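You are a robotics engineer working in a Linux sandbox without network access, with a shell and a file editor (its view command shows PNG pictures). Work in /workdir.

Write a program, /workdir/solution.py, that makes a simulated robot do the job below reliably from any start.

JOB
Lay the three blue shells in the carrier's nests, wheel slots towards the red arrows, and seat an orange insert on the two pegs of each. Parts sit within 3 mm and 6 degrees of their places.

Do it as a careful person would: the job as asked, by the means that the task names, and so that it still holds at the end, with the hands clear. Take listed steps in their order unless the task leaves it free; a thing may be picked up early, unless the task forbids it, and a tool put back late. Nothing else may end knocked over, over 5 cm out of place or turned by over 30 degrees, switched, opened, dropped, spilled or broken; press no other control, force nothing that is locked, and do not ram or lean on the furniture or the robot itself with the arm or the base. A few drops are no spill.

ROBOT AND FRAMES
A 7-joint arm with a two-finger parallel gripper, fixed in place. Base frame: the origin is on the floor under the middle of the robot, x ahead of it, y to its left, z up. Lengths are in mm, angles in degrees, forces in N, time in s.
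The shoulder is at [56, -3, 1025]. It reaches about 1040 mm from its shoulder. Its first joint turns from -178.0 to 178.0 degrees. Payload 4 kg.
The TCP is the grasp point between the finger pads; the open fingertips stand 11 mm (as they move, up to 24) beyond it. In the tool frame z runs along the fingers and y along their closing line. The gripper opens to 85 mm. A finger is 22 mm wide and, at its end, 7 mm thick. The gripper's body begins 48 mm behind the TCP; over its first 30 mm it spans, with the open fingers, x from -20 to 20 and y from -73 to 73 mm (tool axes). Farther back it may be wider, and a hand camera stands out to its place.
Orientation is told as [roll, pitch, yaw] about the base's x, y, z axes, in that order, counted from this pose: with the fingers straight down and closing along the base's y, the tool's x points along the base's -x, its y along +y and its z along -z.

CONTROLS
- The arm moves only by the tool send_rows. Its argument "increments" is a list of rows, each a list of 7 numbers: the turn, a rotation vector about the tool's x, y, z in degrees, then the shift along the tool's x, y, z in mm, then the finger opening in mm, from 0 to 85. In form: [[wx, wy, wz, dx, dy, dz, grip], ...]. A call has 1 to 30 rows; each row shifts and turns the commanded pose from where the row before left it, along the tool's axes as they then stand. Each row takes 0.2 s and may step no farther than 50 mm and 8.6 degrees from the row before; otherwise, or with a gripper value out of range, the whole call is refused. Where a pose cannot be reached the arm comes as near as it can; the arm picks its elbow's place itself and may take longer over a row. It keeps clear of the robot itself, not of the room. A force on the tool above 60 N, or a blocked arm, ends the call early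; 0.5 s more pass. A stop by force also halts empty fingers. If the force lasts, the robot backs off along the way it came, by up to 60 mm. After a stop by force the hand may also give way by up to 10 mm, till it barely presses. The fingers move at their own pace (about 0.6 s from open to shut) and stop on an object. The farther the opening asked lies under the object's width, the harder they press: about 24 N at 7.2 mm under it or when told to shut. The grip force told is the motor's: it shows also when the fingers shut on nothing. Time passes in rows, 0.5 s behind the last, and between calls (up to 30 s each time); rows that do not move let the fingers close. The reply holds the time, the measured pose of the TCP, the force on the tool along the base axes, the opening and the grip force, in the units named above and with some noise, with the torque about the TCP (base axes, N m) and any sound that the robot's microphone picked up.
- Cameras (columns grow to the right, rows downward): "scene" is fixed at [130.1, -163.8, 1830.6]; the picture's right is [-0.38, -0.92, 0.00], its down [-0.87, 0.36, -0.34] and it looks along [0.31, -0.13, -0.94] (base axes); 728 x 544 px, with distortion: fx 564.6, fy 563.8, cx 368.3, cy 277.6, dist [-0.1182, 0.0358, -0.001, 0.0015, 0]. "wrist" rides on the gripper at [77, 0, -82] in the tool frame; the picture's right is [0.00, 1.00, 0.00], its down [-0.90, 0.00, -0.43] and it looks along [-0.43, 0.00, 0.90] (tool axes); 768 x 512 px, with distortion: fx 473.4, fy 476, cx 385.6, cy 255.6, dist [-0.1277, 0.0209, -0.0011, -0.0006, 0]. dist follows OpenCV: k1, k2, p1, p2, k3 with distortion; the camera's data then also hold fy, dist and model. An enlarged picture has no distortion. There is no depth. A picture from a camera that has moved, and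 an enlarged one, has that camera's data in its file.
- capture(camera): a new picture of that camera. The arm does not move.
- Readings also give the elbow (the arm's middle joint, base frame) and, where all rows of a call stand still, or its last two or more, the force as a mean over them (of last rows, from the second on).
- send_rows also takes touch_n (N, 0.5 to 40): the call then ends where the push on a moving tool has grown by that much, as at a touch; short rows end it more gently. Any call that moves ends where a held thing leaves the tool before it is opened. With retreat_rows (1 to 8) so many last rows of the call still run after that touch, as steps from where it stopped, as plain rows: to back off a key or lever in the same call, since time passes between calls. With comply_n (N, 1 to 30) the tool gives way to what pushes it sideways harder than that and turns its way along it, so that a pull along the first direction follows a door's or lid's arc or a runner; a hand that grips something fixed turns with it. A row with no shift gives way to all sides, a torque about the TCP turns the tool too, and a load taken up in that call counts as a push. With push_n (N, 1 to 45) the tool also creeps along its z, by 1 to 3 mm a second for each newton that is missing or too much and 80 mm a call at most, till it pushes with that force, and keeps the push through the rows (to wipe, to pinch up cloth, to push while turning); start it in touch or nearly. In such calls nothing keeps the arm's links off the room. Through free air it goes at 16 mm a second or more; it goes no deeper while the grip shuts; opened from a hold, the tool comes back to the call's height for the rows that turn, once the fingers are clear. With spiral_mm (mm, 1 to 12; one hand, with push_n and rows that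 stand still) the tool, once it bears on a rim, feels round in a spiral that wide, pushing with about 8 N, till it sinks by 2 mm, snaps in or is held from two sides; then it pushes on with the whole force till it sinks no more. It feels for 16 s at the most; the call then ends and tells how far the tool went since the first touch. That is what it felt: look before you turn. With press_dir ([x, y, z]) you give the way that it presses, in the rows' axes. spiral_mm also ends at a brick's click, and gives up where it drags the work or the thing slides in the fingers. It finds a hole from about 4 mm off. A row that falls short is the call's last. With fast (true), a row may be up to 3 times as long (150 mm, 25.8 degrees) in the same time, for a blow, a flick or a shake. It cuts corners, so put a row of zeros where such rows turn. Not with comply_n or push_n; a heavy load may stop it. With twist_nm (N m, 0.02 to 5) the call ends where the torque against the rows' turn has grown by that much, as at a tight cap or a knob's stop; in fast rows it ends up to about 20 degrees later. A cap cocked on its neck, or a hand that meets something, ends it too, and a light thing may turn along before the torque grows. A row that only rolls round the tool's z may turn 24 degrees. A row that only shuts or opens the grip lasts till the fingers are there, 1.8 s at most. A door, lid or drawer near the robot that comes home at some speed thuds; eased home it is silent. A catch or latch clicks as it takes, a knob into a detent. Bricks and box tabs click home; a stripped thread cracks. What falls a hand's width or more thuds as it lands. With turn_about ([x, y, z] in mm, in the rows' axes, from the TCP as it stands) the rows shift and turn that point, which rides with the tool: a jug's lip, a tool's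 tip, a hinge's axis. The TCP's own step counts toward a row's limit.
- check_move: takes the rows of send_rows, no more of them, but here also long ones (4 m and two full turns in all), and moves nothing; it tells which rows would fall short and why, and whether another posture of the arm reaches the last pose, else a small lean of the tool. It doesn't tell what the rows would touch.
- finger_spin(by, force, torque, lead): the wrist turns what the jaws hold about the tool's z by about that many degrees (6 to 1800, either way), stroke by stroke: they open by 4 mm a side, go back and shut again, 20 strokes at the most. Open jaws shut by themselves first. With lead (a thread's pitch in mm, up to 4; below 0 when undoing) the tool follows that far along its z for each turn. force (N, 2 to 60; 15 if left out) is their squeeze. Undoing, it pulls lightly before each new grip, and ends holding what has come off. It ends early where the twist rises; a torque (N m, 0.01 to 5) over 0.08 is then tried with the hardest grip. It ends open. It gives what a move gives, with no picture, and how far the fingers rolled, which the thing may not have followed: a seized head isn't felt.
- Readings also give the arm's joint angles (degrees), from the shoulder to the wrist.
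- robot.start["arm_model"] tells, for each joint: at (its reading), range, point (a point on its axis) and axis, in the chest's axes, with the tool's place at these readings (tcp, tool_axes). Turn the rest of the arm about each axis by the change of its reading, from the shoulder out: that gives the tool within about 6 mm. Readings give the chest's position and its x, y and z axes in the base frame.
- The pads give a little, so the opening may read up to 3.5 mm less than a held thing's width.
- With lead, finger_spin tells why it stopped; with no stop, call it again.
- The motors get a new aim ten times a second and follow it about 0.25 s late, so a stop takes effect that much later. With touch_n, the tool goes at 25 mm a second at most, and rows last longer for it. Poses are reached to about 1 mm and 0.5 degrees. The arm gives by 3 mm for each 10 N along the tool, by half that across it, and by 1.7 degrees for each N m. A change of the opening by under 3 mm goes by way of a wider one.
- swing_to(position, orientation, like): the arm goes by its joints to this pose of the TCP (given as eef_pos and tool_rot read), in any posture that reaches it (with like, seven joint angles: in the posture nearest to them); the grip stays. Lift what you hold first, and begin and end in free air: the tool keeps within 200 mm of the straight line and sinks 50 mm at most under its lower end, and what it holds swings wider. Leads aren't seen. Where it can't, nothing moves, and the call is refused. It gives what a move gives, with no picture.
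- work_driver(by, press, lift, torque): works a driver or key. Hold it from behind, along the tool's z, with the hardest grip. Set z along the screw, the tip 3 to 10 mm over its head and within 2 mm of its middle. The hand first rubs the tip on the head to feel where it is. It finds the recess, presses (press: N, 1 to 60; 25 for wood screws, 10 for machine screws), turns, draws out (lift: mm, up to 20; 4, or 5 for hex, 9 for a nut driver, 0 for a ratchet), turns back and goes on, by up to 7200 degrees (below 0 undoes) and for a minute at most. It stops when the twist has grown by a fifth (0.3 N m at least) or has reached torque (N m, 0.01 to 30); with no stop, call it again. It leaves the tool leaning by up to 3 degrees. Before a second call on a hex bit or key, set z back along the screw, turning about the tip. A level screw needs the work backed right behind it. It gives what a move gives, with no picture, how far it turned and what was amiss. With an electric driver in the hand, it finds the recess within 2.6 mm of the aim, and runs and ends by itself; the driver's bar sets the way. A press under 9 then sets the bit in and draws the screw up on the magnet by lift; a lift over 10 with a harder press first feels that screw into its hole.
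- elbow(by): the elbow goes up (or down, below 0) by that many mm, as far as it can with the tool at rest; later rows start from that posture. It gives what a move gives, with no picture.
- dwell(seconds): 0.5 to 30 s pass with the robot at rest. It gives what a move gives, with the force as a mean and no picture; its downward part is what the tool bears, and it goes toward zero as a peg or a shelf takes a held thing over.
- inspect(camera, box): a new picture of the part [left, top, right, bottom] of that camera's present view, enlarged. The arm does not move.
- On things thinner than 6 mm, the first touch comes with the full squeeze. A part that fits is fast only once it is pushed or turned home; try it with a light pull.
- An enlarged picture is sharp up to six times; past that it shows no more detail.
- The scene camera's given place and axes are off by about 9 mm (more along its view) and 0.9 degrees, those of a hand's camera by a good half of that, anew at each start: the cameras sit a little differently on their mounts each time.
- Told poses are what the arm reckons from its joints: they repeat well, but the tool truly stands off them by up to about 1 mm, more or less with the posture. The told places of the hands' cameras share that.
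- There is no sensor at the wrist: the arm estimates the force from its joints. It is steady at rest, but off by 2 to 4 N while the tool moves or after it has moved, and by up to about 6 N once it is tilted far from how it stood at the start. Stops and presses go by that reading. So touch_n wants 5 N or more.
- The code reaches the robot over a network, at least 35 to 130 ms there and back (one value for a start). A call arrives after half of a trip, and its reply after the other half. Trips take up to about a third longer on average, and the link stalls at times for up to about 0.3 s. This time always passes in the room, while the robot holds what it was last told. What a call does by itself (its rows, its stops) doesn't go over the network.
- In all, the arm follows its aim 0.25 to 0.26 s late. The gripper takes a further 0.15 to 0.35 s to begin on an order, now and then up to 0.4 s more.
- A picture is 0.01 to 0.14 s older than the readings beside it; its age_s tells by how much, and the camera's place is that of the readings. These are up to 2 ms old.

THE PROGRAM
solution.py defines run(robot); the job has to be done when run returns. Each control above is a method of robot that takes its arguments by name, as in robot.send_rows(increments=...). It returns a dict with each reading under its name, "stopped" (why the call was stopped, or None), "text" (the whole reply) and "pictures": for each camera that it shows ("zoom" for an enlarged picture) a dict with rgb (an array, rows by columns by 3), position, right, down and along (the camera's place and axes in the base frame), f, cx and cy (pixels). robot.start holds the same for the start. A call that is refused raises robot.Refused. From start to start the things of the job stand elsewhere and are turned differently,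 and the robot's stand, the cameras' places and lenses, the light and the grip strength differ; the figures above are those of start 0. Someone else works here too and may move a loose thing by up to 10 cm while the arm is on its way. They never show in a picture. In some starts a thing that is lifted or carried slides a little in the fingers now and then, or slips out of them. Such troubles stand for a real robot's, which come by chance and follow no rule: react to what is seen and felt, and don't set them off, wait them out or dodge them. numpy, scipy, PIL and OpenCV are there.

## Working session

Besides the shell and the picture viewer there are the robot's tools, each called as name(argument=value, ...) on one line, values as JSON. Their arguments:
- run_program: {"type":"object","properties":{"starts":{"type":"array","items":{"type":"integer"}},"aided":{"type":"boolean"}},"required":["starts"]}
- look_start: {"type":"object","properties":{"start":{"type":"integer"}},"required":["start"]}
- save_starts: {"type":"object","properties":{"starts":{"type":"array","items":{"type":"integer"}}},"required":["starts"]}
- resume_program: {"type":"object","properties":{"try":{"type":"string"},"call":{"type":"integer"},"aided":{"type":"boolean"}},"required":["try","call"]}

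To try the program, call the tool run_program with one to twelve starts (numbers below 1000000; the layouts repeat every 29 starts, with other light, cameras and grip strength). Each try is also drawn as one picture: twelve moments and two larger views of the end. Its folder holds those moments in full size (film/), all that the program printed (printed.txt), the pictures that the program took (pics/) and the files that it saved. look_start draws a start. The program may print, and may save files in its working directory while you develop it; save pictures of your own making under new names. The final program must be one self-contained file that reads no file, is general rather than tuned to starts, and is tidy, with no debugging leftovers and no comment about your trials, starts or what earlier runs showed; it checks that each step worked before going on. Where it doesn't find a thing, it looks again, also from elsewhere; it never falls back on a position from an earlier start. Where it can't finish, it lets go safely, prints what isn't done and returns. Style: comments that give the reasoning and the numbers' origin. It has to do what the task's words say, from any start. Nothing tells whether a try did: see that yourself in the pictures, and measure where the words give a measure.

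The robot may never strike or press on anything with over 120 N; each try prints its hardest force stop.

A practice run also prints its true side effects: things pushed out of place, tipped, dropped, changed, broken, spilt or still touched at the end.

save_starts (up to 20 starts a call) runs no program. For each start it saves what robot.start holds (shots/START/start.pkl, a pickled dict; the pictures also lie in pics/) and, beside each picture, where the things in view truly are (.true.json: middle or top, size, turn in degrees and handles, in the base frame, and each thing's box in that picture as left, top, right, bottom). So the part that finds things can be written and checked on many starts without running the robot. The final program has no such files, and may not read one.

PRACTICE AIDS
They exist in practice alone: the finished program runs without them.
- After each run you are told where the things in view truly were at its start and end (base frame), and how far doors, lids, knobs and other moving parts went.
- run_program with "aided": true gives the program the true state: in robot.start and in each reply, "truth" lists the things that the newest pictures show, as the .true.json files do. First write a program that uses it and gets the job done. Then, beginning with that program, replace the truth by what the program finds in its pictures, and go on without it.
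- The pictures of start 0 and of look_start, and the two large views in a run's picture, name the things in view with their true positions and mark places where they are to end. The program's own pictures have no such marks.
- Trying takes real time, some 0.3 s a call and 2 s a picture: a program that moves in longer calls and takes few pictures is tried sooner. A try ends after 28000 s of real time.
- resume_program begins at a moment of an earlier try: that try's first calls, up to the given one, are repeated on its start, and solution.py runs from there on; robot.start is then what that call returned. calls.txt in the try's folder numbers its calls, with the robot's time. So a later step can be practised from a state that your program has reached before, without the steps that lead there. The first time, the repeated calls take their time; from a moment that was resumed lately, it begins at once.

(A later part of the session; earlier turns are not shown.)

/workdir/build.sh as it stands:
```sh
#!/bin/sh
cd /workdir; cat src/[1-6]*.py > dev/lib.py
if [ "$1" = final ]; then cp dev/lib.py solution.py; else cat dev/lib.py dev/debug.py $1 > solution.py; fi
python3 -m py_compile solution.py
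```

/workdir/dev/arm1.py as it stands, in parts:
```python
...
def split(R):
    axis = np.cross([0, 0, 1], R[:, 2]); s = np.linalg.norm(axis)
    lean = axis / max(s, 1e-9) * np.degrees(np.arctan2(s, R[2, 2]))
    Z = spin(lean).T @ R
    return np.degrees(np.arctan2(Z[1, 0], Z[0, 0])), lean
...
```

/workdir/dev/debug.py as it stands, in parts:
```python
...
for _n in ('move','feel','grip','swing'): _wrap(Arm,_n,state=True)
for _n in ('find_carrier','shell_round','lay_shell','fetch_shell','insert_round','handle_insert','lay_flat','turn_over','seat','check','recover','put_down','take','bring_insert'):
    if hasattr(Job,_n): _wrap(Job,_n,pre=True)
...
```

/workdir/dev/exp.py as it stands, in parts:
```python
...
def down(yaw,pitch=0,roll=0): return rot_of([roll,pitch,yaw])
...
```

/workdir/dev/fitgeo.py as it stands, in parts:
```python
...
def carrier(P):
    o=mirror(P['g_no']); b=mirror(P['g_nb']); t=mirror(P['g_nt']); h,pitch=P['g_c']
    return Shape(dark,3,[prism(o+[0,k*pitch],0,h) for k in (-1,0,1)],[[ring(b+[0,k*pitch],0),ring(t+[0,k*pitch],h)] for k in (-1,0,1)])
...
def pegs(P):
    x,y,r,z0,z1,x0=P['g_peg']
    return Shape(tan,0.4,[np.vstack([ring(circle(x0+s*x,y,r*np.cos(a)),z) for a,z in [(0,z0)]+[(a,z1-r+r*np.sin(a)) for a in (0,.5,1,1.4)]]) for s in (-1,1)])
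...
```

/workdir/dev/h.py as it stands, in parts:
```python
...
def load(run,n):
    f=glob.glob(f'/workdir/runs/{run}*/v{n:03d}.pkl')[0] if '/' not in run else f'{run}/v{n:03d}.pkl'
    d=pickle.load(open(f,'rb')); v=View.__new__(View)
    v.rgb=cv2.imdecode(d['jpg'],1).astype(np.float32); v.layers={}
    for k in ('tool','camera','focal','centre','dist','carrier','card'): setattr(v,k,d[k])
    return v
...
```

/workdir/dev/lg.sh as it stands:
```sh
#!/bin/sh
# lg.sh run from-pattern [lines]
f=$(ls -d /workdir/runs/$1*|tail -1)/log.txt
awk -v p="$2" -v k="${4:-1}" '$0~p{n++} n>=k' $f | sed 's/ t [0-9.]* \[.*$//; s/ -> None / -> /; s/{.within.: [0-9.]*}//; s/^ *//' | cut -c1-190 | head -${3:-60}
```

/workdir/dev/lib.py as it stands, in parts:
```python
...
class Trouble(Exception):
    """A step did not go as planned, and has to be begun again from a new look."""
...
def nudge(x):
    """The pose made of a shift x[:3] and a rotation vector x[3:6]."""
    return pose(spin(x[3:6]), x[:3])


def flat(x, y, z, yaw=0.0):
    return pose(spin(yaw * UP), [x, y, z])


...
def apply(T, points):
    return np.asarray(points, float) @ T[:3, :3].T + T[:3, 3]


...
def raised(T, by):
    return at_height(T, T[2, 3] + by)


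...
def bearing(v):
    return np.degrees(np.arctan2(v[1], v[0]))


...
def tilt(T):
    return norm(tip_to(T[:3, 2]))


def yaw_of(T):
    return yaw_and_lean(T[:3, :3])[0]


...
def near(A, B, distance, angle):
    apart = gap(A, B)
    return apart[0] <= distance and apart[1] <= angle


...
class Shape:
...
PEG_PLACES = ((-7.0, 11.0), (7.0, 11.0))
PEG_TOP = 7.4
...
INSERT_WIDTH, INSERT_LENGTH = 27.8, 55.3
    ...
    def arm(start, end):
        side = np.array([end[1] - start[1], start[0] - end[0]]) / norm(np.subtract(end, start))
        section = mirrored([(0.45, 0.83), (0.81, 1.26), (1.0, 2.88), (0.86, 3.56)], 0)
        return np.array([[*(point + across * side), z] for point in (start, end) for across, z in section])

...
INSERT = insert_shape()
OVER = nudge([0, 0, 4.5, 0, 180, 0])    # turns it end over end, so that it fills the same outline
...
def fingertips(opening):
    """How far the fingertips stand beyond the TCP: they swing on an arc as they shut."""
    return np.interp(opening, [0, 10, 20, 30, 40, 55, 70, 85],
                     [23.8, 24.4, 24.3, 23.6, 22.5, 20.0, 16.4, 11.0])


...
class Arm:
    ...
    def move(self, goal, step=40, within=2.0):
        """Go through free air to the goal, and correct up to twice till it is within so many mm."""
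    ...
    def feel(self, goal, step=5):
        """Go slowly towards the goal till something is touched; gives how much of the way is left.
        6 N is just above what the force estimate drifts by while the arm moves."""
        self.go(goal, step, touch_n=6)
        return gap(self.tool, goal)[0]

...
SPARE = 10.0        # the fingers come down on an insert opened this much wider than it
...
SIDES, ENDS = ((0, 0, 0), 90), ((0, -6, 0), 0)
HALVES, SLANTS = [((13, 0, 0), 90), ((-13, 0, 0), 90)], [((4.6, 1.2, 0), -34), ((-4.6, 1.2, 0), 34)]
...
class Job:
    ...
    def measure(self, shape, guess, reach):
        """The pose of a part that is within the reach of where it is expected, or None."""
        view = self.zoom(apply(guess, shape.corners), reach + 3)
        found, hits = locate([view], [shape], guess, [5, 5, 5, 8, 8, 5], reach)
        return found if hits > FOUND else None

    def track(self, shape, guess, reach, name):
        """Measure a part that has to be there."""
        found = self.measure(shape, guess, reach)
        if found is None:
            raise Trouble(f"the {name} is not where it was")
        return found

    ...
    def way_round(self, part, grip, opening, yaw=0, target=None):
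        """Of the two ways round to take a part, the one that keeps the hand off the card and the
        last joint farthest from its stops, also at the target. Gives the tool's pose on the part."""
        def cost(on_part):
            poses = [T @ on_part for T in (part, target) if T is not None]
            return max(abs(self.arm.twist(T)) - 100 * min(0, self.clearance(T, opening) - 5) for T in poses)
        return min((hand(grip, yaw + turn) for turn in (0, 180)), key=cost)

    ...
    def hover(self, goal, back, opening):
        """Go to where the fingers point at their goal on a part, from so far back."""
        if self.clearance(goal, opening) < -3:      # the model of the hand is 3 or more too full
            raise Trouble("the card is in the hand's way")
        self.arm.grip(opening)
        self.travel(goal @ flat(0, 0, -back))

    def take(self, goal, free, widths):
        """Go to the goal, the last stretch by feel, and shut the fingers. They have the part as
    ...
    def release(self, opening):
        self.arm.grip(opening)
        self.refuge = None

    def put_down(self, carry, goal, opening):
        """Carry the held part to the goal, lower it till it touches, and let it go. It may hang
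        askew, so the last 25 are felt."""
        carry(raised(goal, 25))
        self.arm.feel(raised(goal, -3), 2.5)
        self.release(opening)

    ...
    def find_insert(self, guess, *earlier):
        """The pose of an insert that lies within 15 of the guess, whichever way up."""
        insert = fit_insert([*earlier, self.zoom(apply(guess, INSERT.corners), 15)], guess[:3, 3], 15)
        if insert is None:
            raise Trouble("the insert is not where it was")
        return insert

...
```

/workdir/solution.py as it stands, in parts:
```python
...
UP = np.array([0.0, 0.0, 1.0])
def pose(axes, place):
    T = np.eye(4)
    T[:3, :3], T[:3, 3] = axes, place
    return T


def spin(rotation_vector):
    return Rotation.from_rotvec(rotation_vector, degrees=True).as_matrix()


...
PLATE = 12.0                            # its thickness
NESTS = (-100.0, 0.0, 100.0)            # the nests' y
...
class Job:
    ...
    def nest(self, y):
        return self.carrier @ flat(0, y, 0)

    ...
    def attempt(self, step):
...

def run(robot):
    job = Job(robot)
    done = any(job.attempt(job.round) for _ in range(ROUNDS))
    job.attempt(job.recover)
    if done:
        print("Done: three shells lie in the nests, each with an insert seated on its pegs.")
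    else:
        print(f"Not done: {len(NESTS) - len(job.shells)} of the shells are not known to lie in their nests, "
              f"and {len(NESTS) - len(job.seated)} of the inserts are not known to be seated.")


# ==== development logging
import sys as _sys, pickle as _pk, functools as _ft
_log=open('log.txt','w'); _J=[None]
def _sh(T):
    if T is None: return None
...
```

View /tmp/a.png

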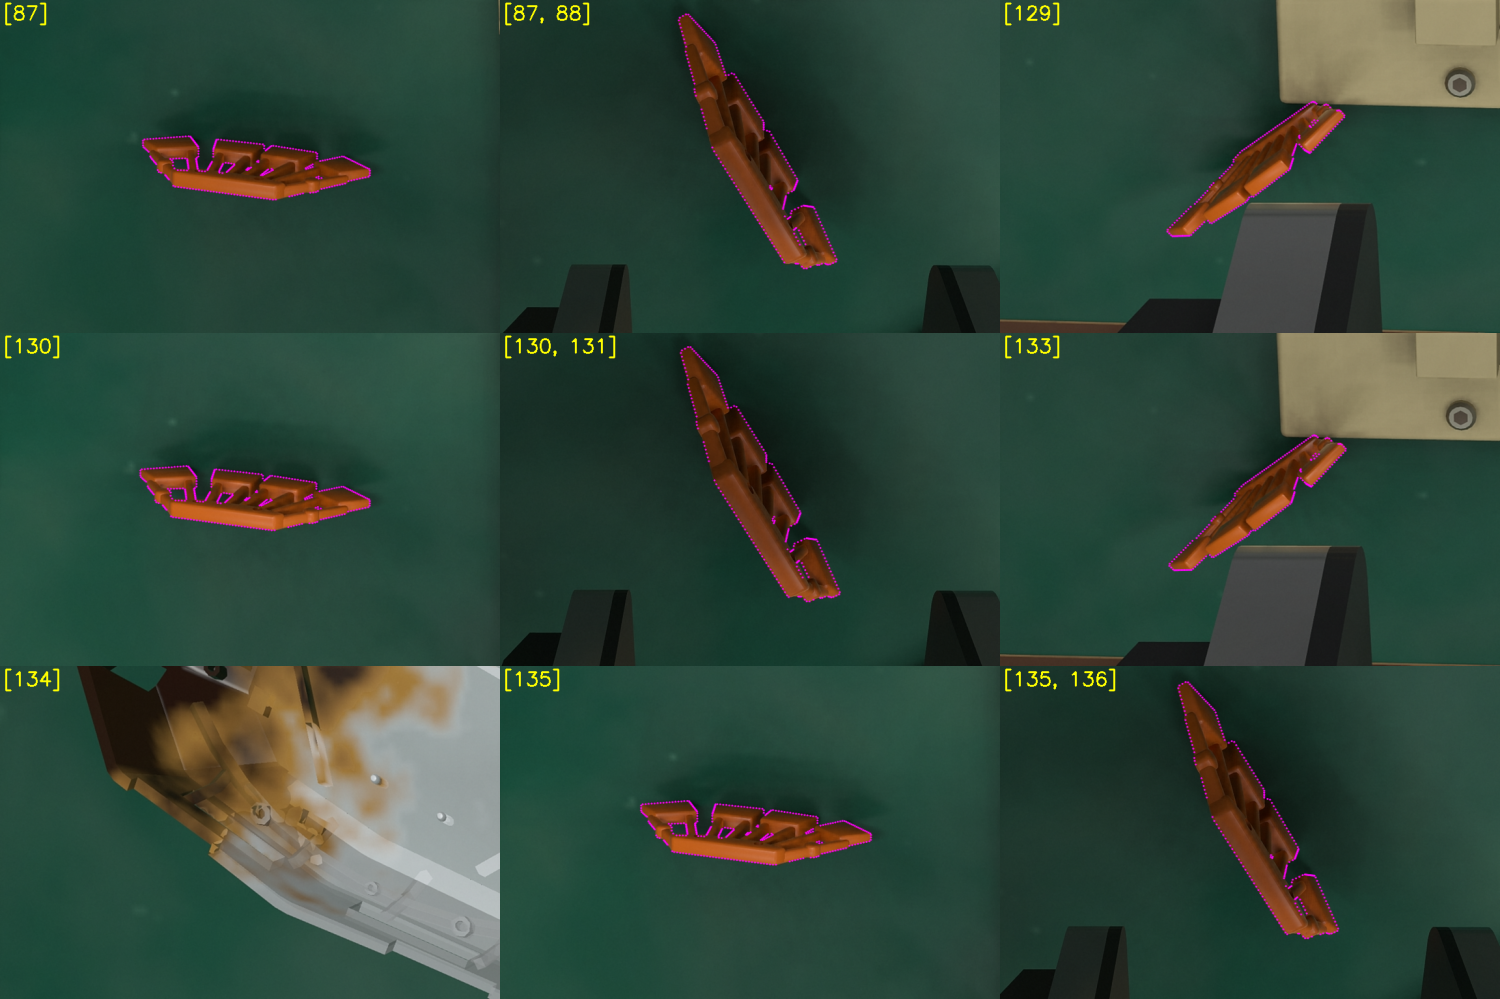

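```bash
cd /workdir; cat > dev/ed.py <<'E'
def sub(f,a,b):
    f='/workdir/src/'+[n for n in __import__('os').listdir('/workdir/src') if n.startswith(str(f))][0]
    s=open(f).read(); assert s.count(a)==1,(f,a,s.count(a)); open(f,'w').write(s.replace(a,b))
E
cd dev; python3 - <<'E'
from ed import sub
sub(1,'from scipy.optimize import least_squares\n','')
sub(5,'''def face_up(insert):
    """The pose of an insert that fills the same outline and has its top up."""
    return insert if insert[2, 2] > 0 else insert @ OVER
''','''def face_down(insert):
    return tilt(insert) > 180 - STANDING


def face_up(insert):
    """The pose of an insert that fills the same outline and is not face down."""
    return insert @ OVER if face_down(insert) else insert
''')
sub(3,'''OVER = nudge([0, 0, 4.5, 0, 180, 0])    # turns it end over end, so that it fills the same outline
''','''OVER = nudge([0, 0, 4.5, 0, 180, 0])    # turns it end over end, so that it fills the same outline
STANDING = 75.0     # tilted by more, it may stay on its edge: that is 3.5 thick and 14 from its middle
''')
sub(6,'''HALVES, SLANTS = [((13, 0, 0), 90), ((-13, 0, 0), 90)], [((4.6, 1.2, 0), -34), ((-4.6, 1.2, 0), 34)]
''','''HALVES, SLANTS = [((13, 0, 0), 90), ((-13, 0, 0), 90)], [((4.6, 1.2, 0), -34), ((-4.6, 1.2, 0), 34)]
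FACES = "across its thickness"
''')
sub(6,'''ROUNDS = 30 ''','''ROUNDS = 45 ''')
sub(6,'''        self.arm.feel(raised(goal, -3), 2.5)
        self.release(opening)
''','''        self.arm.feel(raised(goal, -3), 2.5)
        self.release(opening)
        self.arm.move(self.arm.tool @ flat(0, 0, -40), 10)
''')
sub(6,'''        self.put_down(self.travel, flat(*spot, yaw_of(shell)) @ on_shell, 16)
        arm.move(arm.tool @ flat(0, 0, -40), 10)
''','''        self.put_down(self.travel, flat(*spot, yaw_of(shell)) @ on_shell, 16)
''')
sub(6,'''        if found[2, 2] < 0:
            self.turn_over(insert, choice)
        elif choice != SIDES''','''        if face_down(found):
            self.turn_over(insert, choice)
        elif choice == FACES:
            self.lay_over(insert, spot)
        elif choice != SIDES''')
sub(6,'''        self.take(goal, 25, (span - 6, INSERT_LENGTH + 2))
''','''        self.take(goal, 25, (1, INSERT_LENGTH + 2))     # however it settles between the pads
''')
sub(6,'''    def turn_over(self, insert, grip):''','''    def lay_over(self, insert, spot):
        """Pinch the upper half of an insert that stands on an edge, and put it on the mat tipped by
        25 degrees, so that it sinks on to its underside. The hand leans along the bench, off the card."""
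        across, opening = flat(*apply(insert, [0, 0, 2.5]), bearing(insert[:3, 2])), 5 + SPARE
        tipped = flat(*spot, yaw_of(self.carrier) + 90) @ nudge([0, 0, INSERT_WIDTH / 2, 0, -25, 0])
        on_insert = self.way_round(across, (0, 0, fingertips(0)), opening, 90, tipped)
        self.hover(across @ on_insert, 30, opening)
        self.take(across @ on_insert, 20, (1, 7))
        self.put_down(self.travel, tipped @ on_insert, opening)

    def turn_over(self, insert, grip):''')
sub(6,'''        if insert[2, 2] > 0:
            return
''','''        if not face_down(insert):
            return
''')
sub(6,'''                if holes[:, 2].max() < PEG_TOP - 1.5 and abs(holes[:, :2] - PEG_PLACES).max() < 1.2:
''','''                over, aside = holes[:, 2].max() - PEG_TOP, abs(holes[:, :2] - PEG_PLACES).max()
                # Taken off the mat, it may sit too high in the fingers to reach the pegs. It is
                # then let go just over them, once it is true to well within a peg's radius.
                if over < -1.5 and aside < 1.2 or push is not None and over < 1.5 and aside < 0.45:
''')
sub(6,'''        """The held insert's pose in the tool's frame."""
        return inv(self.arm.tool) @ self.track(INSERT, self.arm.tool @ guess, reach, "held insert")
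''','''        """The held insert's pose in the tool's frame. It is searched for if it has slid."""
        expected = self.arm.tool @ guess
        insert = self.measure(INSERT, expected, reach)
        if insert is None:
            insert = face_up(self.find_insert(expected))
        if not near(insert, expected, 15, 20):
            raise Trouble("the insert is hardly held any more")
        return inv(self.arm.tool) @ insert
''')
sub(6,'''    lengthwise, crosswise = np.degrees''','''    if tilt(insert) > STANDING:
        return [FACES, ENDS, *SLANTS]
    lengthwise, crosswise = np.degrees''')
E
sed -i "s/'lay_flat','turn_over'/'lay_flat','lay_over','turn_over'/" debug.py
cd ..; ./build.sh; cat runs/021_start63/calls.txt | sed -n '1,5p'; wc -l runs/021_start63/calls.txt; grep -n 'push_n' runs/021_start63/calls.txt | cut -c1-150; grep -n 'push_n' runs/021_start75/calls.txt | cut -c1-150;  sed -n '249,258p;486,490p' runs/021_start63/log.txt | grep -o 'F .* t [0-9.]*'
```

```text
1 1.4 s send_rows
2 7.0 s swing_to
3 8.6 s send_rows
4 8.7 s capture
5 10.9 s send_rows
547 runs/021_start63/calls.txt
F [0.0, 0.0, -0.3] t 297.5
F [-0.2, 1.3, 0.2] t 298.5
F [-0.7, -0.6, -0.5] t 302.9
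F [0.3, 0.5, -1.2] t 303.9
F [-0.7, 0.2, -1.3] t 305.7
F [-0.1, -0.1, 0.1] t 307.6
F [0.0, -0.5, -1.2] t 617.9
F [0.7, 0.5, -0.7] t 622.7
```

```bash
cd /workdir; awk '$2>304 && $2<309' runs/021_start63/calls.txt; awk '$2>616 && $2<624' runs/021_start63/calls.txt; grep -n 'locate \[v65\]' -B1 runs/021_start75/log.txt | cut -c1-220; ls shots | tr '\n' ' '
```

```text
219 305.7 s send_rows
220 305.8 s inspect
221 305.9 s inspect
222 307.6 s send_rows
223 307.8 s inspect
413 616.1 s send_rows
414 617.9 s send_rows
415 622.7 s send_rows
416 622.8 s capture
417 623.0 s inspect
237-      move (-24.9 1.0 60.5 y-180.0 t0.2,0.2) 20  -> None (-25.4 1.1 60.2 y-179.9 t0.4,0.0) op 28.0 F [-0.8, -0.1, -1.5] t 296.3 [-34, 36, -25, 105, 20, 44, -2]
238:    locate [v65] [PEGS] (-0.2 0.2 0.1 y-0.0 t0.2,0.3) -> [(-0.1 -0.3 0.1 y-0.0 t0.2,0.3) 1.00]
0 1 10 11 12 13 14 15 16 17 18 19 2 20 21 22 23 24 25 26 27 28 3 4 5 6 7 8 9 
```

save_starts(starts=[63,75])

```text
shots/63: start.pkl, pics/000_scene.true.json, pics/000_wrist.true.json
shots/75: start.pkl, pics/000_scene.true.json, pics/000_wrist.true.json
```

```bash
cd /workdir; awk '$2>296 && $2<297' runs/021_start75/calls.txt; cat > dev/mkres.py <<'E'
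# mkres.py RUN viewno 'python statements using job'  -> builds solution.py for resume_program
from h import *
run,n,code=sys.argv[1],int(sys.argv[2]),sys.argv[3]
v=load(run,n); st=pickle.load(open(f"/workdir/shots/{run.split('start')[1]}/start.pkl",'rb'))
L=lambda a: repr(np.array(a).tolist())
open('/workdir/dev/x_res.py','w').write(f'''
def run(robot):
    robot.start=dict(robot.start); robot.start['arm_model']={{'point':{L(st['arm_model']['point'])}}}
    robot.start['pictures']=robot.capture(camera='wrist')['pictures']
    job=Job(robot); job.mount=np.array({L(inv(v.tool)@v.camera)}); job.carrier=np.array({L(v.carrier)}); job.card=np.array({L(v.card)})
    job.bench=job.carrier[2,3]-PLATE; arm=job.arm
    P=lambda x,y,z,yaw,a=0,b=0: job.carrier@pose(spin([a,b,0])@spin(yaw*UP),[x,y,z])
    job.shells={{y:job.nest(y)@flat(0,0,0.6) for y in NESTS}}
    N=[20]
    def first():
        {code}
    job.attempt(first)
    done = any(job.attempt(job.round) for _ in range(N[0]))
    job.attempt(job.recover); print(done,job.seated)
''')
os.system('cd /workdir; ./build.sh dev/x_res.py')
E
cd dev; python3 mkres.py 021_start63 69 'N[0]=0; arm.fingers=0; job.seated={100.0}; job.refuge=(P(-41,327,9.8,84)@pose(DOWN,[0,0,0]),38); job.bring_insert=lambda g: arm.move(g); job.seat(hand((0,0,24.7),180),0.0)'
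```

```text
209 296.3 s send_rows
210 296.4 s inspect
211 296.6 s inspect
```

resume_program(try="021_start63", call=219)

```text
start 63: the program ran to its end; ended at 323 s after 20 calls; force stops 0; side effects: none; picture: runs/023_start63/film.png
truly, at the start (base frame, mm): blue mouse shell middle [433.0, -305.0, 774.0], turned 2.0 degrees; orange button insert middle [388.0, 160.0, 780.0], turned -88.0 degrees; blue mouse shell middle [420.0, -417.0, 774.0], turned -3.0 degrees; orange button insert middle [443.0, 149.0, 779.0], turned -102.0 degrees; blue mouse shell middle [416.0, -584.0, 774.0], turned 78.0 degrees; orange button insert middle [512.0, 160.0, 780.0], turned -89.0 degrees
truly, at the end (base frame, mm): blue mouse shell middle [454.0, 26.0, 786.0], turned 0.0 degrees; orange button insert middle [454.0, 26.0, 776.0], turned 0.0 degrees; blue mouse shell middle [455.0, -175.0, 786.0], turned 0.0 degrees; orange button insert middle [455.0, -74.0, 776.0], turned 0.0 degrees; blue mouse shell middle [455.0, -74.0, 786.0], turned 0.0 degrees; orange button insert middle [512.0, 160.0, 780.0], turned -89.0 degrees; shell carrier middle [455.0, -75.0, 769.0], turned -90.0 degrees; leaflet middle [627.0, -50.0, 902.0], turned -90.0 degrees; scorched mouse shell middle [630.0, 250.0, 774.0], turned 62.0 degrees; mouse shell middle [818.0, -11.0, 793.0], turned 107.0 degrees; mouse shell middle [848.0, -58.0, 808.0], turned 105.0 degrees
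False {0.0, 100.0}
```

```bash
cd /workdir/dev; ./lg.sh 023_start63 '>> seat' 24; python3 mkres.py 021_start75 65 'N[0]=0; arm.fingers=0; job.seated={100.0}; job.refuge=(P(-41,327,9.8,84)@pose(DOWN,[0,0,0]),38); job.bring_insert=lambda g: arm.move(g); job.seat(hand((0,0,24.7),180),0.0)'
```

```text
>> seat  (-454.5 76.6 -746.6 y179.7 t0.0,0.0) 0.00
move (-25.0 0.0 61.3 y180.0 t0.0,0.0)  -> (-24.7 -0.1 61.6 y180.0 t0.1,-0.2) op 28.0 F [-0.5, -0.2, -0.5]
locate [v1] [PEGS] (0.0 0.0 0.6 y0.0 t0.0,0.0) -> [(-0.4 -0.1 0.6 y-0.0 t0.0,0.0) 1.00]
locate [v2] [INSERT] (-24.6 -0.1 36.9 y-0.0 t0.1,-0.2) -> [(-23.9 0.4 40.0 y-0.1 t11.7,-0.3) 0.88]
move (-1.1 1.0 33.8 y-179.9 t-4.0,0.1) 10  -> (-1.0 0.7 33.8 y-179.9 t-3.8,0.4) op 28.0 F [0.1, -0.2, -0.9]
locate [v3] [INSERT] (-0.4 -0.2 12.2 y-0.0 t7.8,0.3) -> [(-0.2 -0.1 12.4 y0.1 t7.7,-0.1) 0.90]
move (-1.2 1.0 30.1 y-180.0 t-4.0,0.5) 2  -> (-1.6 1.4 30.2 y-179.9 t-4.3,0.6) op 28.0 F [-0.2, -0.5, -0.6]
feel (-1.2 1.0 22.6 y-180.0 t-4.0,0.5) 1  -> 5.42 (-1.0 1.2 28.0 y-179.9 t-3.9,0.4) op 28.0 F [-0.2, -0.4, 0.4]
locate [v4] [INSERT] (-0.2 0.3 6.6 y0.1 t7.6,-0.1) -> [(-0.3 0.3 6.5 y0.0 t7.7,-0.0) 0.89]
push {'push_n': 10} (-1.0 1.2 27.6 y-179.9 t-3.9,0.3) [-2.0, 1.0, 10.9] None []
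locate [v5] [INSERT] (-0.2 0.3 6.1 y0.1 t7.7,-0.1) -> [(-0.2 0.3 6.1 y0.1 t7.7,-0.2) 0.89]
grip 32.80  -> 32.30 (-1.0 0.4 28.7 y180.0 t-3.9,0.4) op 32.3 F [0.0, -1.6, 1.6]
>> check  0.00
move (-1.0 0.4 76.0 y180.0 t-3.9,0.4) 15  -> (-0.9 -0.2 75.6 y179.6 t-3.9,0.5) op 32.8 F [0.2, 0.5, -1.8]
move (-25.0 0.0 76.0 y180.0 t0.0,0.0) 40  -> (-25.1 -0.1 76.6 y180.0 t-0.0,-0.2) op 32.3 F [-0.3, -1.5, -0.7]
locate [v6] [SHELL] (0.0 0.0 0.0 y0.0 t0.0,0.0) -> [(-0.6 0.4 0.7 y-0.0 t0.4,0.3) 0.82]
locate [v7] [INSERT] (-0.6 0.4 2.7 y-0.0 t0.4,0.3) -> [(-0.3 0.2 2.6 y0.2 t0.2,-0.2) 0.99]
>> recover 
move (-25.2 -0.1 96.6 y180.0 t-0.0,-0.2) 15  -> (-25.3 0.3 96.1 y180.0 t0.1,-0.2) op 32.8 F [0.0, 0.6, -1.4]
```

resume_program(try="021_start75", call=209)

```text
start 75: the program ran to its end; ended at 363 s after 40 calls; force stops 0; side effects: none; picture: runs/024_start75/film.png
truly, at the start (base frame, mm): blue mouse shell middle [443.0, -345.0, 774.0], turned -10.0 degrees; orange button insert middle [438.0, 110.0, 780.0], turned -88.0 degrees; blue mouse shell middle [484.0, -461.0, 774.0], turned -4.0 degrees; orange button insert middle [500.0, 110.0, 780.0], turned -93.0 degrees; blue mouse shell middle [441.0, -631.0, 774.0], turned 111.0 degrees; orange button insert middle [562.0, 110.0, 780.0], turned -89.0 degrees
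truly, at the end (base frame, mm): blue mouse shell middle [505.0, -24.0, 786.0], turned 0.0 degrees; orange button insert middle [505.0, -25.0, 776.0], turned 0.0 degrees; blue mouse shell middle [505.0, -124.0, 786.0], turned 0.0 degrees; orange button insert middle [505.0, -124.0, 776.0], turned 0.0 degrees; blue mouse shell middle [505.0, -225.0, 786.0], turned 0.0 degrees; orange button insert middle [562.0, 110.0, 780.0], turned -89.0 degrees; shell carrier middle [505.0, -125.0, 769.0], turned -90.0 degrees; leaflet middle [677.0, -100.0, 902.0], turned -90.0 degrees; scorched mouse shell middle [680.0, 200.0, 774.0], turned 62.0 degrees; mouse shell middle [861.0, -56.0, 774.0], turned 91.0 degrees
False {0.0, 100.0}
```

```bash
cd /workdir/dev; ./lg.sh 024_start75 '>> seat' 34; python3 mkres.py 021_start63 128 'arm.fingers=38; job.seated={100.0}'
```

```text
>> seat  (-504.1 126.7 -746.8 y179.8 t0.0,0.0) 0.00
move (-25.0 0.0 61.3 y180.0 t0.0,0.0)  -> (-25.3 0.2 61.7 y-179.9 t-0.1,-0.2) op 28.0 F [0.2, 0.7, -1.4]
locate [v1] [PEGS] (0.0 0.0 0.6 y-0.0 t0.0,0.0) -> [(-0.3 -0.4 0.6 y-0.0 t0.0,0.0) 1.00]
locate [v2] [INSERT] (-25.2 0.1 37.0 y0.1 t-0.1,-0.2) -> [(-24.8 0.4 40.6 y1.0 t8.1,-2.3) 0.89]
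move (0.1 0.9 33.9 y179.2 t-4.0,2.3) 10  -> (0.8 0.7 33.6 y179.3 t-4.0,2.5) op 28.0 F [0.8, 0.0, -1.4]
locate [v3] [INSERT] (0.3 -0.6 12.5 y0.1 t4.2,0.2) -> [(0.5 -0.5 12.8 y0.1 t4.2,-0.2) 0.90]
move (0.0 0.9 30.1 y179.2 t-4.0,2.7) 2  -> (0.1 0.1 29.5 y179.2 t-4.2,2.9) op 27.5 F [-0.2, 0.1, -1.0]
feel (0.0 0.9 22.6 y179.2 t-4.0,2.7) 1  -> 5.89 (-0.1 0.6 28.5 y179.2 t-4.5,2.7) op 27.5 F [-1.5, 0.3, 0.1]
locate [v4] [INSERT] (-0.4 -0.8 7.7 y-0.0 t3.7,-0.0) -> [(-0.5 -0.8 7.6 y-0.1 t3.7,-0.0) 0.90]
push {'push_n': 10} (0.1 0.5 28.1 y179.1 t-4.4,2.7) [-4.3, 1.9, 10.8] None []
locate [v5] [INSERT] (-0.3 -0.9 7.2 y-0.2 t3.8,-0.0) -> [(-0.3 -0.9 7.2 y-0.2 t3.8,-0.0) 0.90]
move (0.1 0.9 33.7 y179.3 t-4.0,2.7) 10  -> (0.2 0.6 33.4 y179.6 t-3.7,2.3) op 27.5 F [-0.8, 0.2, -0.6]
locate [v6] [INSERT] (-0.1 -0.5 12.5 y0.3 t4.5,-0.3) -> [(-0.0 -0.5 12.6 y0.3 t4.5,-0.3) 0.90]
move (0.0 0.9 30.1 y179.3 t-4.0,2.7) 2  -> (1.2 1.0 30.4 y179.0 t-3.8,2.9) op 27.5 F [-1.0, 0.8, -1.2]
feel (0.0 0.9 22.6 y179.3 t-4.0,2.7) 1  -> 5.74 (0.4 1.7 28.3 y179.0 t-4.0,2.8) op 27.5 F [-2.5, -0.3, 1.0]
locate [v7] [INSERT] (0.0 0.4 7.5 y-0.3 t4.1,0.0) -> [(0.0 0.4 7.4 y-0.4 t4.1,0.0) 0.91]
push {'push_n': 10, 'spiral_mm': 2} (0.3 1.4 27.8 y178.5 t-4.1,2.0) [1.8, 2.9, 5.2] None ['the tool went since the first touch: [-0.2, -0.3, -0.1]']
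locate [v8] [INSERT] (0.2 0.1 6.9 y-0.8 t4.0,-0.8) -> [(0.2 0.1 6.9 y-1.0 t4.1,-0.8) 0.90]
move (0.1 0.9 33.7 y179.5 t-4.0,2.7) 10  -> (-0.2 1.2 33.8 y179.4 t-4.2,3.0) op 27.5 F [-2.4, 0.1, -2.3]
locate [v9] [INSERT] (-0.7 -0.1 12.9 y-0.1 t4.1,0.4) -> [(-0.7 -0.1 13.0 y-0.1 t4.1,0.4) 0.90]
move (0.0 0.9 30.1 y179.4 t-4.0,2.7) 2  -> (0.6 1.5 30.3 y179.4 t-4.0,2.6) op 27.5 F [-0.6, -0.3, -1.9]
feel (0.0 0.9 22.6 y179.4 t-4.0,2.7) 1  -> 6.00 (0.2 1.3 28.6 y179.4 t-4.0,2.5) op 27.5 F [-1.8, 0.2, 0.4]
locate [v10] [INSERT] (-0.1 0.1 7.8 y-0.1 t4.3,-0.1) -> [(-0.1 0.1 7.7 y-0.1 t4.3,-0.2) 0.89]
push {'push_n': 10, 'spiral_mm': 2} (0.1 1.1 27.9 y178.8 t-4.1,1.9) [-0.6, 2.7, 5.7] None ['the tool went since the first touch: [0.0, -0.2, -0.2]']
locate [v11] [INSERT] (0.0 -0.2 7.0 y-0.6 t4.2,-0.9) -> [(-0.0 -0.2 7.0 y-0.7 t4.2,-0.9) 0.88]
grip 32.80  -> 33.30 (0.6 0.5 28.6 y178.8 t-4.2,1.9) op 33.3 F [0.1, 0.3, 1.9]
>> check  0.00
move (0.6 0.5 76.0 y178.8 t-4.2,1.9) 15  -> (0.8 0.4 76.6 y178.8 t-4.1,2.0) op 33.3 F [-2.4, 0.0, -1.7]
move (-25.0 0.0 76.0 y180.0 t0.0,0.0) 40  -> (-24.9 0.3 75.7 y-179.8 t-0.1,0.1) op 33.3 F [-0.1, 0.0, -0.4]
locate [v12] [SHELL] (0.0 0.0 0.0 y-0.0 t0.0,0.0) -> [(0.3 0.7 0.9 y-0.5 t-0.2,0.3) 0.80]
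locate [v13] [INSERT] (0.3 0.7 2.9 y-0.5 t-0.2,0.3) -> [(0.7 0.7 2.9 y-0.6 t0.0,-0.3) 0.99]
>> recover 
move (-24.9 0.4 95.7 y-179.8 t-0.1,0.1) 15  -> (-24.7 0.0 95.6 y-179.8 t-0.1,0.1) op 33.3 F [-1.7, 1.3, -1.5]
```

resume_program(try="021_start63", call=415)

```text
start 63: the program ran to its end; ended at 1281 s after 490 calls; force stops 0; side effects: none; picture: runs/025_start63/film.png
truly, at the start (base frame, mm): blue mouse shell middle [433.0, -305.0, 774.0], turned 2.0 degrees; orange button insert middle [388.0, 160.0, 780.0], turned -88.0 degrees; blue mouse shell middle [420.0, -417.0, 774.0], turned -3.0 degrees; orange button insert middle [443.0, 149.0, 779.0], turned -102.0 degrees; blue mouse shell middle [416.0, -584.0, 774.0], turned 78.0 degrees; orange button insert middle [512.0, 160.0, 780.0], turned -89.0 degrees
truly, at the end (base frame, mm): blue mouse shell middle [454.0, 25.0, 786.0], turned 0.0 degrees; orange button insert middle [451.0, -26.0, 774.0], turned 10.0 degrees; blue mouse shell middle [454.0, -175.0, 786.0], turned -1.0 degrees; orange button insert middle [477.0, 257.0, 762.0], turned -95.0 degrees; blue mouse shell middle [455.0, -74.0, 786.0], turned 0.0 degrees; orange button insert middle [352.0, 146.0, 769.0], turned -130.0 degrees; shell carrier middle [455.0, -75.0, 769.0], turned -90.0 degrees; scorched mouse shell middle [630.0, 250.0, 774.0], turned 62.0 degrees; leaflet middle [647.0, -60.0, 902.0], turned -89.0 degrees
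Setback: the fingers did not get down to the part
Setback: the shell is not where it was
Setback: the arm did not reach its goal
Setback: something lies under the shell
Setback: the card is in the hand's way
Setback: something lies under the shell
Setback: something lies under the shell
Setback: something lies under the shell
Setback: something lies under the shell
Setback: the card is in the hand's way
Setback: something lies under the shell
Setback: something lies under the shell
Setback: something lies under the shell
Setback: something lies under the shell
Setback: the fingers did not get down to the part
False set()
```

```bash
cd /workdir/dev; ./lg.sh 025_start63 '>> insert_round' 110
```

```text
>> insert_round 
move (31.3 187.3 338.5 y180.0 t2.1,-8.2) 40  -> (31.0 187.2 337.2 y-180.0 t1.8,-7.7) op 38.1 F [-1.1, 0.1, -1.9]
swing (31.3 187.3 338.5 y180.0 t2.1,-8.2)  -> (31.5 187.3 338.2 y-179.9 t2.2,-8.2) op 38.1 F [-0.1, 0.1, 0.0]
fit_insert [v2] [356.7, 147.0, 774.3] 27.65 -> (-99.9 220.2 -3.4 y-131.3 t0.0,-18.8)
>> handle_insert  (-99.9 220.2 -3.4 y-131.3 t0.0,-18.8) v2 v1
free_spot  v1 [353.8, 145.6, 767.9] -> [345.8, 257.6, 759.3]
grip 37.80  -> 38.10 (31.3 187.3 338.1 y-179.9 t2.1,-8.1) op 38.1 F [-0.1, -0.4, 0.2]
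move (-99.9 220.2 76.0 y48.7 t0.0,0.0) 40  -> (-99.8 220.7 76.1 y48.7 t-0.1,-0.1) op 38.1 F [0.4, -1.2, -0.6]
move (-99.9 220.2 63.3 y48.7 t0.0,0.0) 15  -> (-99.8 220.7 63.2 y48.8 t-0.1,-0.1) op 38.1 F [0.6, -0.1, 0.9]
fit_insert [v2 v3] [353.8, 145.6, 767.9] 15 -> (-101.2 220.6 -4.0 y-131.4 t-0.8,-18.5)
>> lay_flat  (-101.2 220.6 -4.0 y-131.4 t-0.8,-18.5) [[13 0 0] 90] (-107.3 332.3 -12.0 y-131.4 t0.0,0.0)
grip 36.10  -> 36.00 (-99.7 220.7 63.4 y48.8 t-0.1,-0.1) op 36.0 F [0.6, 0.3, 0.7]
move (-99.7 220.7 76.0 y48.8 t-0.1,-0.1) 15  -> (-100.0 220.5 76.1 y48.8 t0.0,-0.1) op 36.0 F [-0.9, -0.2, -0.6]
move (-109.0 210.5 76.0 y-131.4 t0.0,0.0) 40  -> (-108.5 210.0 76.3 y-131.5 t0.1,0.1) op 36.0 F [0.0, 0.4, -1.1]
move (-109.0 210.5 57.0 y-131.4 t0.0,0.0) 15  -> (-109.5 210.7 56.8 y-131.5 t-0.0,0.1) op 36.0 F [-1.5, 0.2, 0.1]
locate [v4] [INSERT] (-101.2 220.6 -4.0 y-131.4 t-0.8,-18.5) -> [(-101.2 220.9 -4.8 y-131.0 t-0.1,-18.5) 0.97]
>> take  (-109.0 210.5 12.0 y-131.4 t0.0,0.0) 25 [1 57.30]
move (-109.0 210.5 37.0 y-131.4 t0.0,0.0) 10  -> (-108.7 211.2 36.5 y-131.1 t0.1,0.1) op 36.0 F [-0.7, -0.8, 0.3]
feel (-109.0 210.5 12.0 y-131.4 t0.0,0.0) 2.50  -> 7.79 (-108.4 210.4 19.7 y-131.1 t0.1,0.1) op 36.0 F [-0.3, -0.1, 0.1]
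!! take the fingers did not get down to the part
>> recover 
move (-108.3 210.4 76.0 y-131.1 t0.1,0.1) 15  -> (-109.2 210.4 76.1 y-131.5 t0.1,-0.2) op 36.0 F [-0.4, -0.4, -0.7]
>> insert_round 
move (31.3 187.3 338.5 y180.0 t2.1,-8.2) 40  -> (31.0 187.5 338.4 y180.0 t2.3,-8.2) op 36.0 F [-0.3, 0.1, -1.3]
fit_insert [v6] [416.2, 248.5, 774.3] 27.65 -> (-40.7 326.0 -10.5 y-95.4 t0.2,-0.7)
>> handle_insert  (-40.7 326.0 -10.5 y-95.4 t0.2,-0.7) v6 v5
free_spot  v5 [412.4, 251.7, 760.8] -> [476.4, 255.7, 759.3]
grip 37.80  -> 38.10 (31.1 187.6 338.5 y180.0 t2.3,-8.2) op 38.1 F [0.1, -0.1, -1.4]
move (-40.7 326.0 76.0 y84.6 t0.0,0.0) 40  -> (-40.8 325.2 75.1 y84.5 t-0.6,-0.0) op 38.1 F [1.2, -0.9, -0.4]
move (-40.7 326.0 56.2 y84.6 t0.0,0.0) 15  -> (-40.6 326.1 56.1 y84.6 t0.1,0.3) op 38.1 F [0.1, -0.5, 0.5]
fit_insert [v6 v7] [412.4, 251.7, 760.8] 15 -> (-40.2 326.9 -11.8 y-95.3 t-0.1,0.1)
>> take  (-40.2 326.9 9.9 y84.7 t-0.1,0.1) 12 [24.30 29.80]
move (-40.2 326.9 21.9 y84.7 t-0.1,0.1) 10  -> (-40.8 326.8 22.1 y84.5 t0.1,0.2) op 38.1 F [-0.4, -1.9, 0.9]
feel (-40.2 326.9 9.9 y84.7 t-0.1,0.1) 2.50  -> 1.82 (-39.6 327.3 11.6 y85.1 t0.1,-0.3) op 38.1 F [1.2, 0.6, 2.6]
grip 0  -> 28.00 (-41.2 327.1 12.4 y85.1 t0.1,-0.0) op 28.0 F [-2.5, 0.4, 5.7]
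>> seat  (-454.6 75.5 -747.0 y-180.0 t0.1,0.2) 0.00
>> bring_insert  (-25.0 -1.2 60.9 y-179.6 t0.1,0.2)
move (-41.2 327.1 45.8 y85.1 t0.1,-0.0) 20  -> (-41.5 327.2 45.4 y85.0 t0.2,0.2) op 28.0 F [-0.8, -0.3, -0.4]
move (-108.0 327.1 45.8 y85.1 t0.1,-0.0) 20  -> (-108.4 326.6 45.9 y85.3 t0.0,0.1) op 28.0 F [0.1, -1.3, -0.7]
move (-108.0 -1.2 45.8 y-179.6 t0.1,0.2) 20  -> (-108.1 -1.9 45.8 y-179.8 t-0.2,0.3) op 28.0 F [0.6, -0.9, 0.3]
move (-108.0 -1.2 60.9 y-179.6 t0.1,0.2) 20  -> (-107.3 -0.5 60.6 y-179.8 t0.3,0.1) op 28.0 F [-0.4, -0.2, -0.6]
move (-25.0 -1.2 60.9 y-179.6 t0.1,0.2) 20  -> (-24.8 -0.6 61.2 y-179.3 t0.1,-0.1) op 28.0 F [-0.5, 0.1, -0.8]
locate [v8] [PEGS] (0.0 0.0 0.6 y0.0 t0.0,0.0) -> [(-0.5 0.0 0.6 y-0.0 t0.0,0.0) 0.71]
locate [v9] [SHELL] (0.0 0.0 0.6 y0.0 t0.0,0.0) -> [(-0.4 -0.3 0.3 y0.2 t0.6,0.9) 0.32]
!! seat the shell is not where it was
>> recover 
grip 0  -> 28.00 (-25.0 -0.7 61.4 y-179.4 t0.1,-0.1) op 28.0 F [-0.3, 0.0, -0.9]
>> put_down   (23.3 329.7 9.8 y84.7 t0.0,0.0) 37.80
move (-25.0 -0.7 76.0 y-179.4 t0.1,-0.1) 15  -> (-25.2 -0.5 75.9 y-179.4 t0.2,-0.1) op 28.0 F [-0.7, 0.1, -0.2]
move (23.3 329.7 76.0 y84.7 t0.0,0.0) 25  -> (23.3 329.6 75.8 y84.9 t-0.1,-0.2) op 28.0 F [-0.7, -0.5, 0.5]
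move (23.3 329.7 34.8 y84.7 t0.0,0.0) 15  -> (22.6 329.1 34.2 y84.5 t0.0,0.4) op 28.0 F [-0.4, -0.5, -0.3]
feel (23.3 329.7 6.8 y84.7 t0.0,0.0) 2.50  -> 5.69 (23.6 330.1 12.4 y84.5 t-0.2,0.0) op 28.0 F [-0.7, -1.5, 0.9]
grip 37.80  -> 38.10 (23.6 330.1 12.3 y84.5 t-0.2,0.0) op 38.1 F [-0.7, -1.4, 0.2]
move (23.6 330.2 52.3 y84.5 t-0.2,0.0) 10  -> (23.8 330.6 52.5 y84.5 t-0.2,0.0) op 38.1 F [-1.2, -0.8, -2.0]
grip 37.80  -> 38.10 (23.9 330.6 52.6 y84.5 t-0.2,0.0) op 38.1 F [-1.1, -0.9, -1.9]
>> check  -100.00
move (23.9 330.6 76.0 y84.5 t-0.2,0.0) 15  -> (23.9 330.5 76.0 y84.5 t-0.1,0.0) op 38.1 F [-0.6, -1.0, -1.0]
move (-25.0 -100.0 76.0 y180.0 t0.0,0.0) 40  -> (-25.1 -100.4 76.3 y180.0 t0.1,-0.2) op 38.1 F [0.5, 0.2, -0.8]
locate [v10] [SHELL] (0.0 -100.0 0.0 y0.0 t0.0,0.0) -> [(1.7 -100.6 1.2 y-2.3 t0.0,-0.5) 0.78]
>> check  0.00
move (-25.0 0.0 76.0 y180.0 t0.0,0.0) 40  -> (-24.7 0.6 75.8 y180.0 t-0.1,0.3) op 38.1 F [-0.6, -0.1, -1.0]
locate [v11] [SHELL] (0.0 0.0 0.0 y0.0 t0.0,0.0) -> [(0.3 0.8 -0.0 y-0.5 t1.9,-1.0) 0.31]
>> check  100.00
move (-25.0 100.0 76.0 y180.0 t0.0,0.0) 40  -> (-25.6 99.6 76.1 y180.0 t0.1,-0.0) op 38.1 F [-1.0, -0.5, -0.6]
locate [v12] [SHELL] (-0.0 100.0 0.0 y0.0 t0.0,0.0) -> [(2.8 105.6 -2.2 y-5.6 t14.9,1.2) 0.32]
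move (-25.6 99.5 96.1 y180.0 t0.1,-0.0) 15  -> (-25.1 99.5 96.4 y180.0 t0.2,-0.0) op 38.1 F [0.3, -0.8, -1.4]
>> shell_round 
move (39.9 6.4 338.5 y180.0 t-1.1,-6.8) 40  -> (39.5 7.4 338.8 y179.7 t-1.3,-6.9) op 38.1 F [-0.9, -0.5, -0.6]
swing (39.9 6.4 338.5 y180.0 t-1.1,-6.8)  -> (40.1 6.8 338.1 y-180.0 t-1.0,-6.6) op 38.1 F [-0.6, -0.9, -1.2]
spot_shells v14 (94.1 26.1 -12.0 y0.0 t0.0,0.0)  -> [(-1.0 -106.5 -12.0 y-0.3 t0.0,0.0) (0.2 109.5 -12.0 y-0.3 t0.0,0.0) (50.5 -25.8 -12.0 y49.7 t0.0,0.0)]
fit_shell v15 (50.5 -25.8 -12.0 y49.7 t0.0,0.0) -> None
fit_shell v16 (-1.0 -106.5 -12.0 y-0.3 t0.0,0.0) -> (2.5 -100.2 3.1 y-2.4 t0.1,-0.7)
>> check  -100.00
move (-25.0 -100.0 76.0 y180.0 t0.0,0.0) 40  -> (-25.1 -101.3 75.5 y180.0 t-0.2,-0.1) op 38.1 F [0.2, -0.7, 1.3]
locate [v17] [SHELL] (0.0 -100.0 0.0 y0.0 t0.0,0.0) -> [(1.5 -100.9 1.1 y-2.4 t-0.1,-0.6) 0.76]
>> lay_shell  (2.5 -100.2 3.1 y-2.4 t0.1,-0.7) 100.00
grip 85.00  -> 85.10 (-25.0 -101.0 75.8 y180.0 t-0.2,-0.1) op 85.1 F [0.4, -1.2, 1.4]
move (7.9 -100.6 76.0 y177.6 t0.1,-0.7) 40  -> (8.6 -100.3 76.4 y177.8 t0.3,-0.4) op 85.1 F [-1.8, -0.6, 0.3]
move (7.9 -100.6 59.1 y177.6 t0.1,-0.7) 15  -> (7.4 -100.7 59.1 y177.8 t0.1,-0.9) op 85.1 F [1.0, 1.2, -0.3]
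locate [v18] [SHELL] (2.5 -100.2 3.1 y-2.4 t0.1,-0.7) -> [(1.7 -100.9 1.2 y-2.2 t-0.0,-0.7) 0.89]
>> take  (7.3 -101.1 32.3 y177.8 t-0.0,-0.7) 14 [75.60 82.60]
move (7.2 -101.1 46.3 y177.8 t-0.0,-0.7) 10  -> (7.6 -100.7 45.9 y177.8 t0.1,-0.9) op 85.1 F [0.2, -0.6, 1.2]
feel (7.3 -101.1 32.3 y177.8 t-0.0,-0.7) 2.50  -> 0.45 (7.0 -101.4 32.2 y177.4 t-0.2,-0.7) op 85.1 F [0.8, -1.8, 0.4]
grip 0  -> 79.50 (7.4 -101.5 32.5 y177.4 t-0.0,-0.6) op 79.5 F [-0.6, -0.1, 0.3]
move (7.4 -101.5 76.0 y177.4 t-0.0,-0.6) 15  -> (7.4 -101.8 76.4 y177.4 t-0.0,-0.7) op 79.5 F [0.0, -0.5, -0.6]
move (6.0 100.0 76.0 y180.0 t0.0,0.0) 25  -> (5.1 99.9 74.9 y-179.8 t-0.2,0.2) op 79.5 F [-0.3, -0.3, 0.1]
locate [v19] [SHELL] (-1.0 99.8 43.9 y0.2 t-0.2,0.2) -> [(-0.6 99.0 43.7 y0.7 t-1.8,0.1) 0.66]
!! move the arm did not reach its goal
>> recover 
grip 0  -> 79.50 (7.6 100.5 47.2 y179.7 t2.2,-0.2) op 79.5 F [-1.7, 1.2, 25.9]
>> put_down   (7.4 -101.5 32.5 y177.4 t-0.0,-0.6) 85.00
move (7.6 100.5 76.0 y179.7 t2.2,-0.2) 15  -> (7.1 100.5 75.7 y179.9 t1.9,-0.2) op 79.5 F [-0.4, -0.4, -1.6]
move (7.4 -101.5 76.0 y177.4 t-0.0,-0.6) 25  -> (6.8 -101.4 75.1 y177.1 t0.4,-0.5) op 79.5 F [-0.3, 0.2, -0.1]
move (7.4 -101.5 57.5 y177.4 t-0.0,-0.6) 15  -> (6.7 -101.2 57.7 y177.4 t-0.0,-0.6) op 79.5 F [0.1, 0.6, 0.3]
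feel (7.4 -101.5 29.5 y177.4 t-0.0,-0.6) 2.50  -> 3.05 (6.0 -101.3 32.2 y177.4 t-0.0,-0.6) op 79.5 F [0.5, 0.8, 0.9]
grip 85.00  -> 85.10 (6.0 -101.3 32.3 y177.5 t-0.0,-0.6) op 85.1 F [0.2, 0.6, 0.8]
move (5.6 -101.3 72.3 y177.5 t-0.0,-0.6) 10  -> (5.4 -101.8 72.6 y177.4 t-0.0,-0.6) op 85.1 F [1.3, 0.2, 0.1]
grip 85.00  -> 85.10 (5.3 -101.7 72.3 y177.5 t-0.0,-0.6) op 85.1 F [1.3, -0.1, 0.4]
move (5.1 -101.7 92.3 y177.5 t-0.0,-0.6) 15  -> (5.6 -101.7 93.0 y177.5 t-0.0,-0.6) op 85.1 F [0.0, -0.3, -0.5]
>> shell_round 
move (39.9 6.4 338.5 y180.0 t-1.1,-6.8) 40  -> (39.4 7.5 337.9 y-179.9 t-1.4,-6.7) op 85.1 F [0.4, -0.7, 0.1]
spot_shells v21 (94.1 26.1 -12.0 y0.0 t0.0,0.0)  -> [(-4.0 -108.1 -12.0 y-0.3 t0.0,0.0) (0.2 107.9 -12.0 y169.7 t0.0,0.0) (47.4 -36.4 -12.0 y39.7 t0.0,0.0)]
fit_shell v22 (47.4 -36.4 -12.0 y39.7 t0.0,0.0) -> None
fit_shell v23 (0.2 107.9 -12.0 y169.7 t0.0,0.0) -> (4.0 106.5 5.3 y-4.7 t7.8,0.2)
>> lay_shell  (4.0 106.5 5.3 y-4.7 t7.8,0.2) -100.00
grip 85.00  -> 85.10 (39.4 7.1 337.5 y-179.9 t-1.3,-6.7) op 85.1 F [0.2, -0.1, 0.1]
move (10.1 98.4 76.0 y175.3 t7.8,0.2) 40  -> (9.4 98.5 76.1 y175.4 t8.0,0.1) op 85.1 F [-0.8, -0.1, -0.1]
move (10.1 98.4 60.7 y175.3 t7.8,0.2) 15  -> (10.1 98.1 61.1 y175.4 t7.5,0.3) op 85.1 F [-0.6, -0.9, 0.3]
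locate [v24] [SHELL] (4.0 106.5 5.3 y-4.7 t7.8,0.2) -> [(4.2 107.2 3.7 y-4.8 t8.2,0.1) 0.96]
>> take  (10.3 102.3 34.3 y175.2 t8.2,0.1) 14 [75.60 82.60]
```

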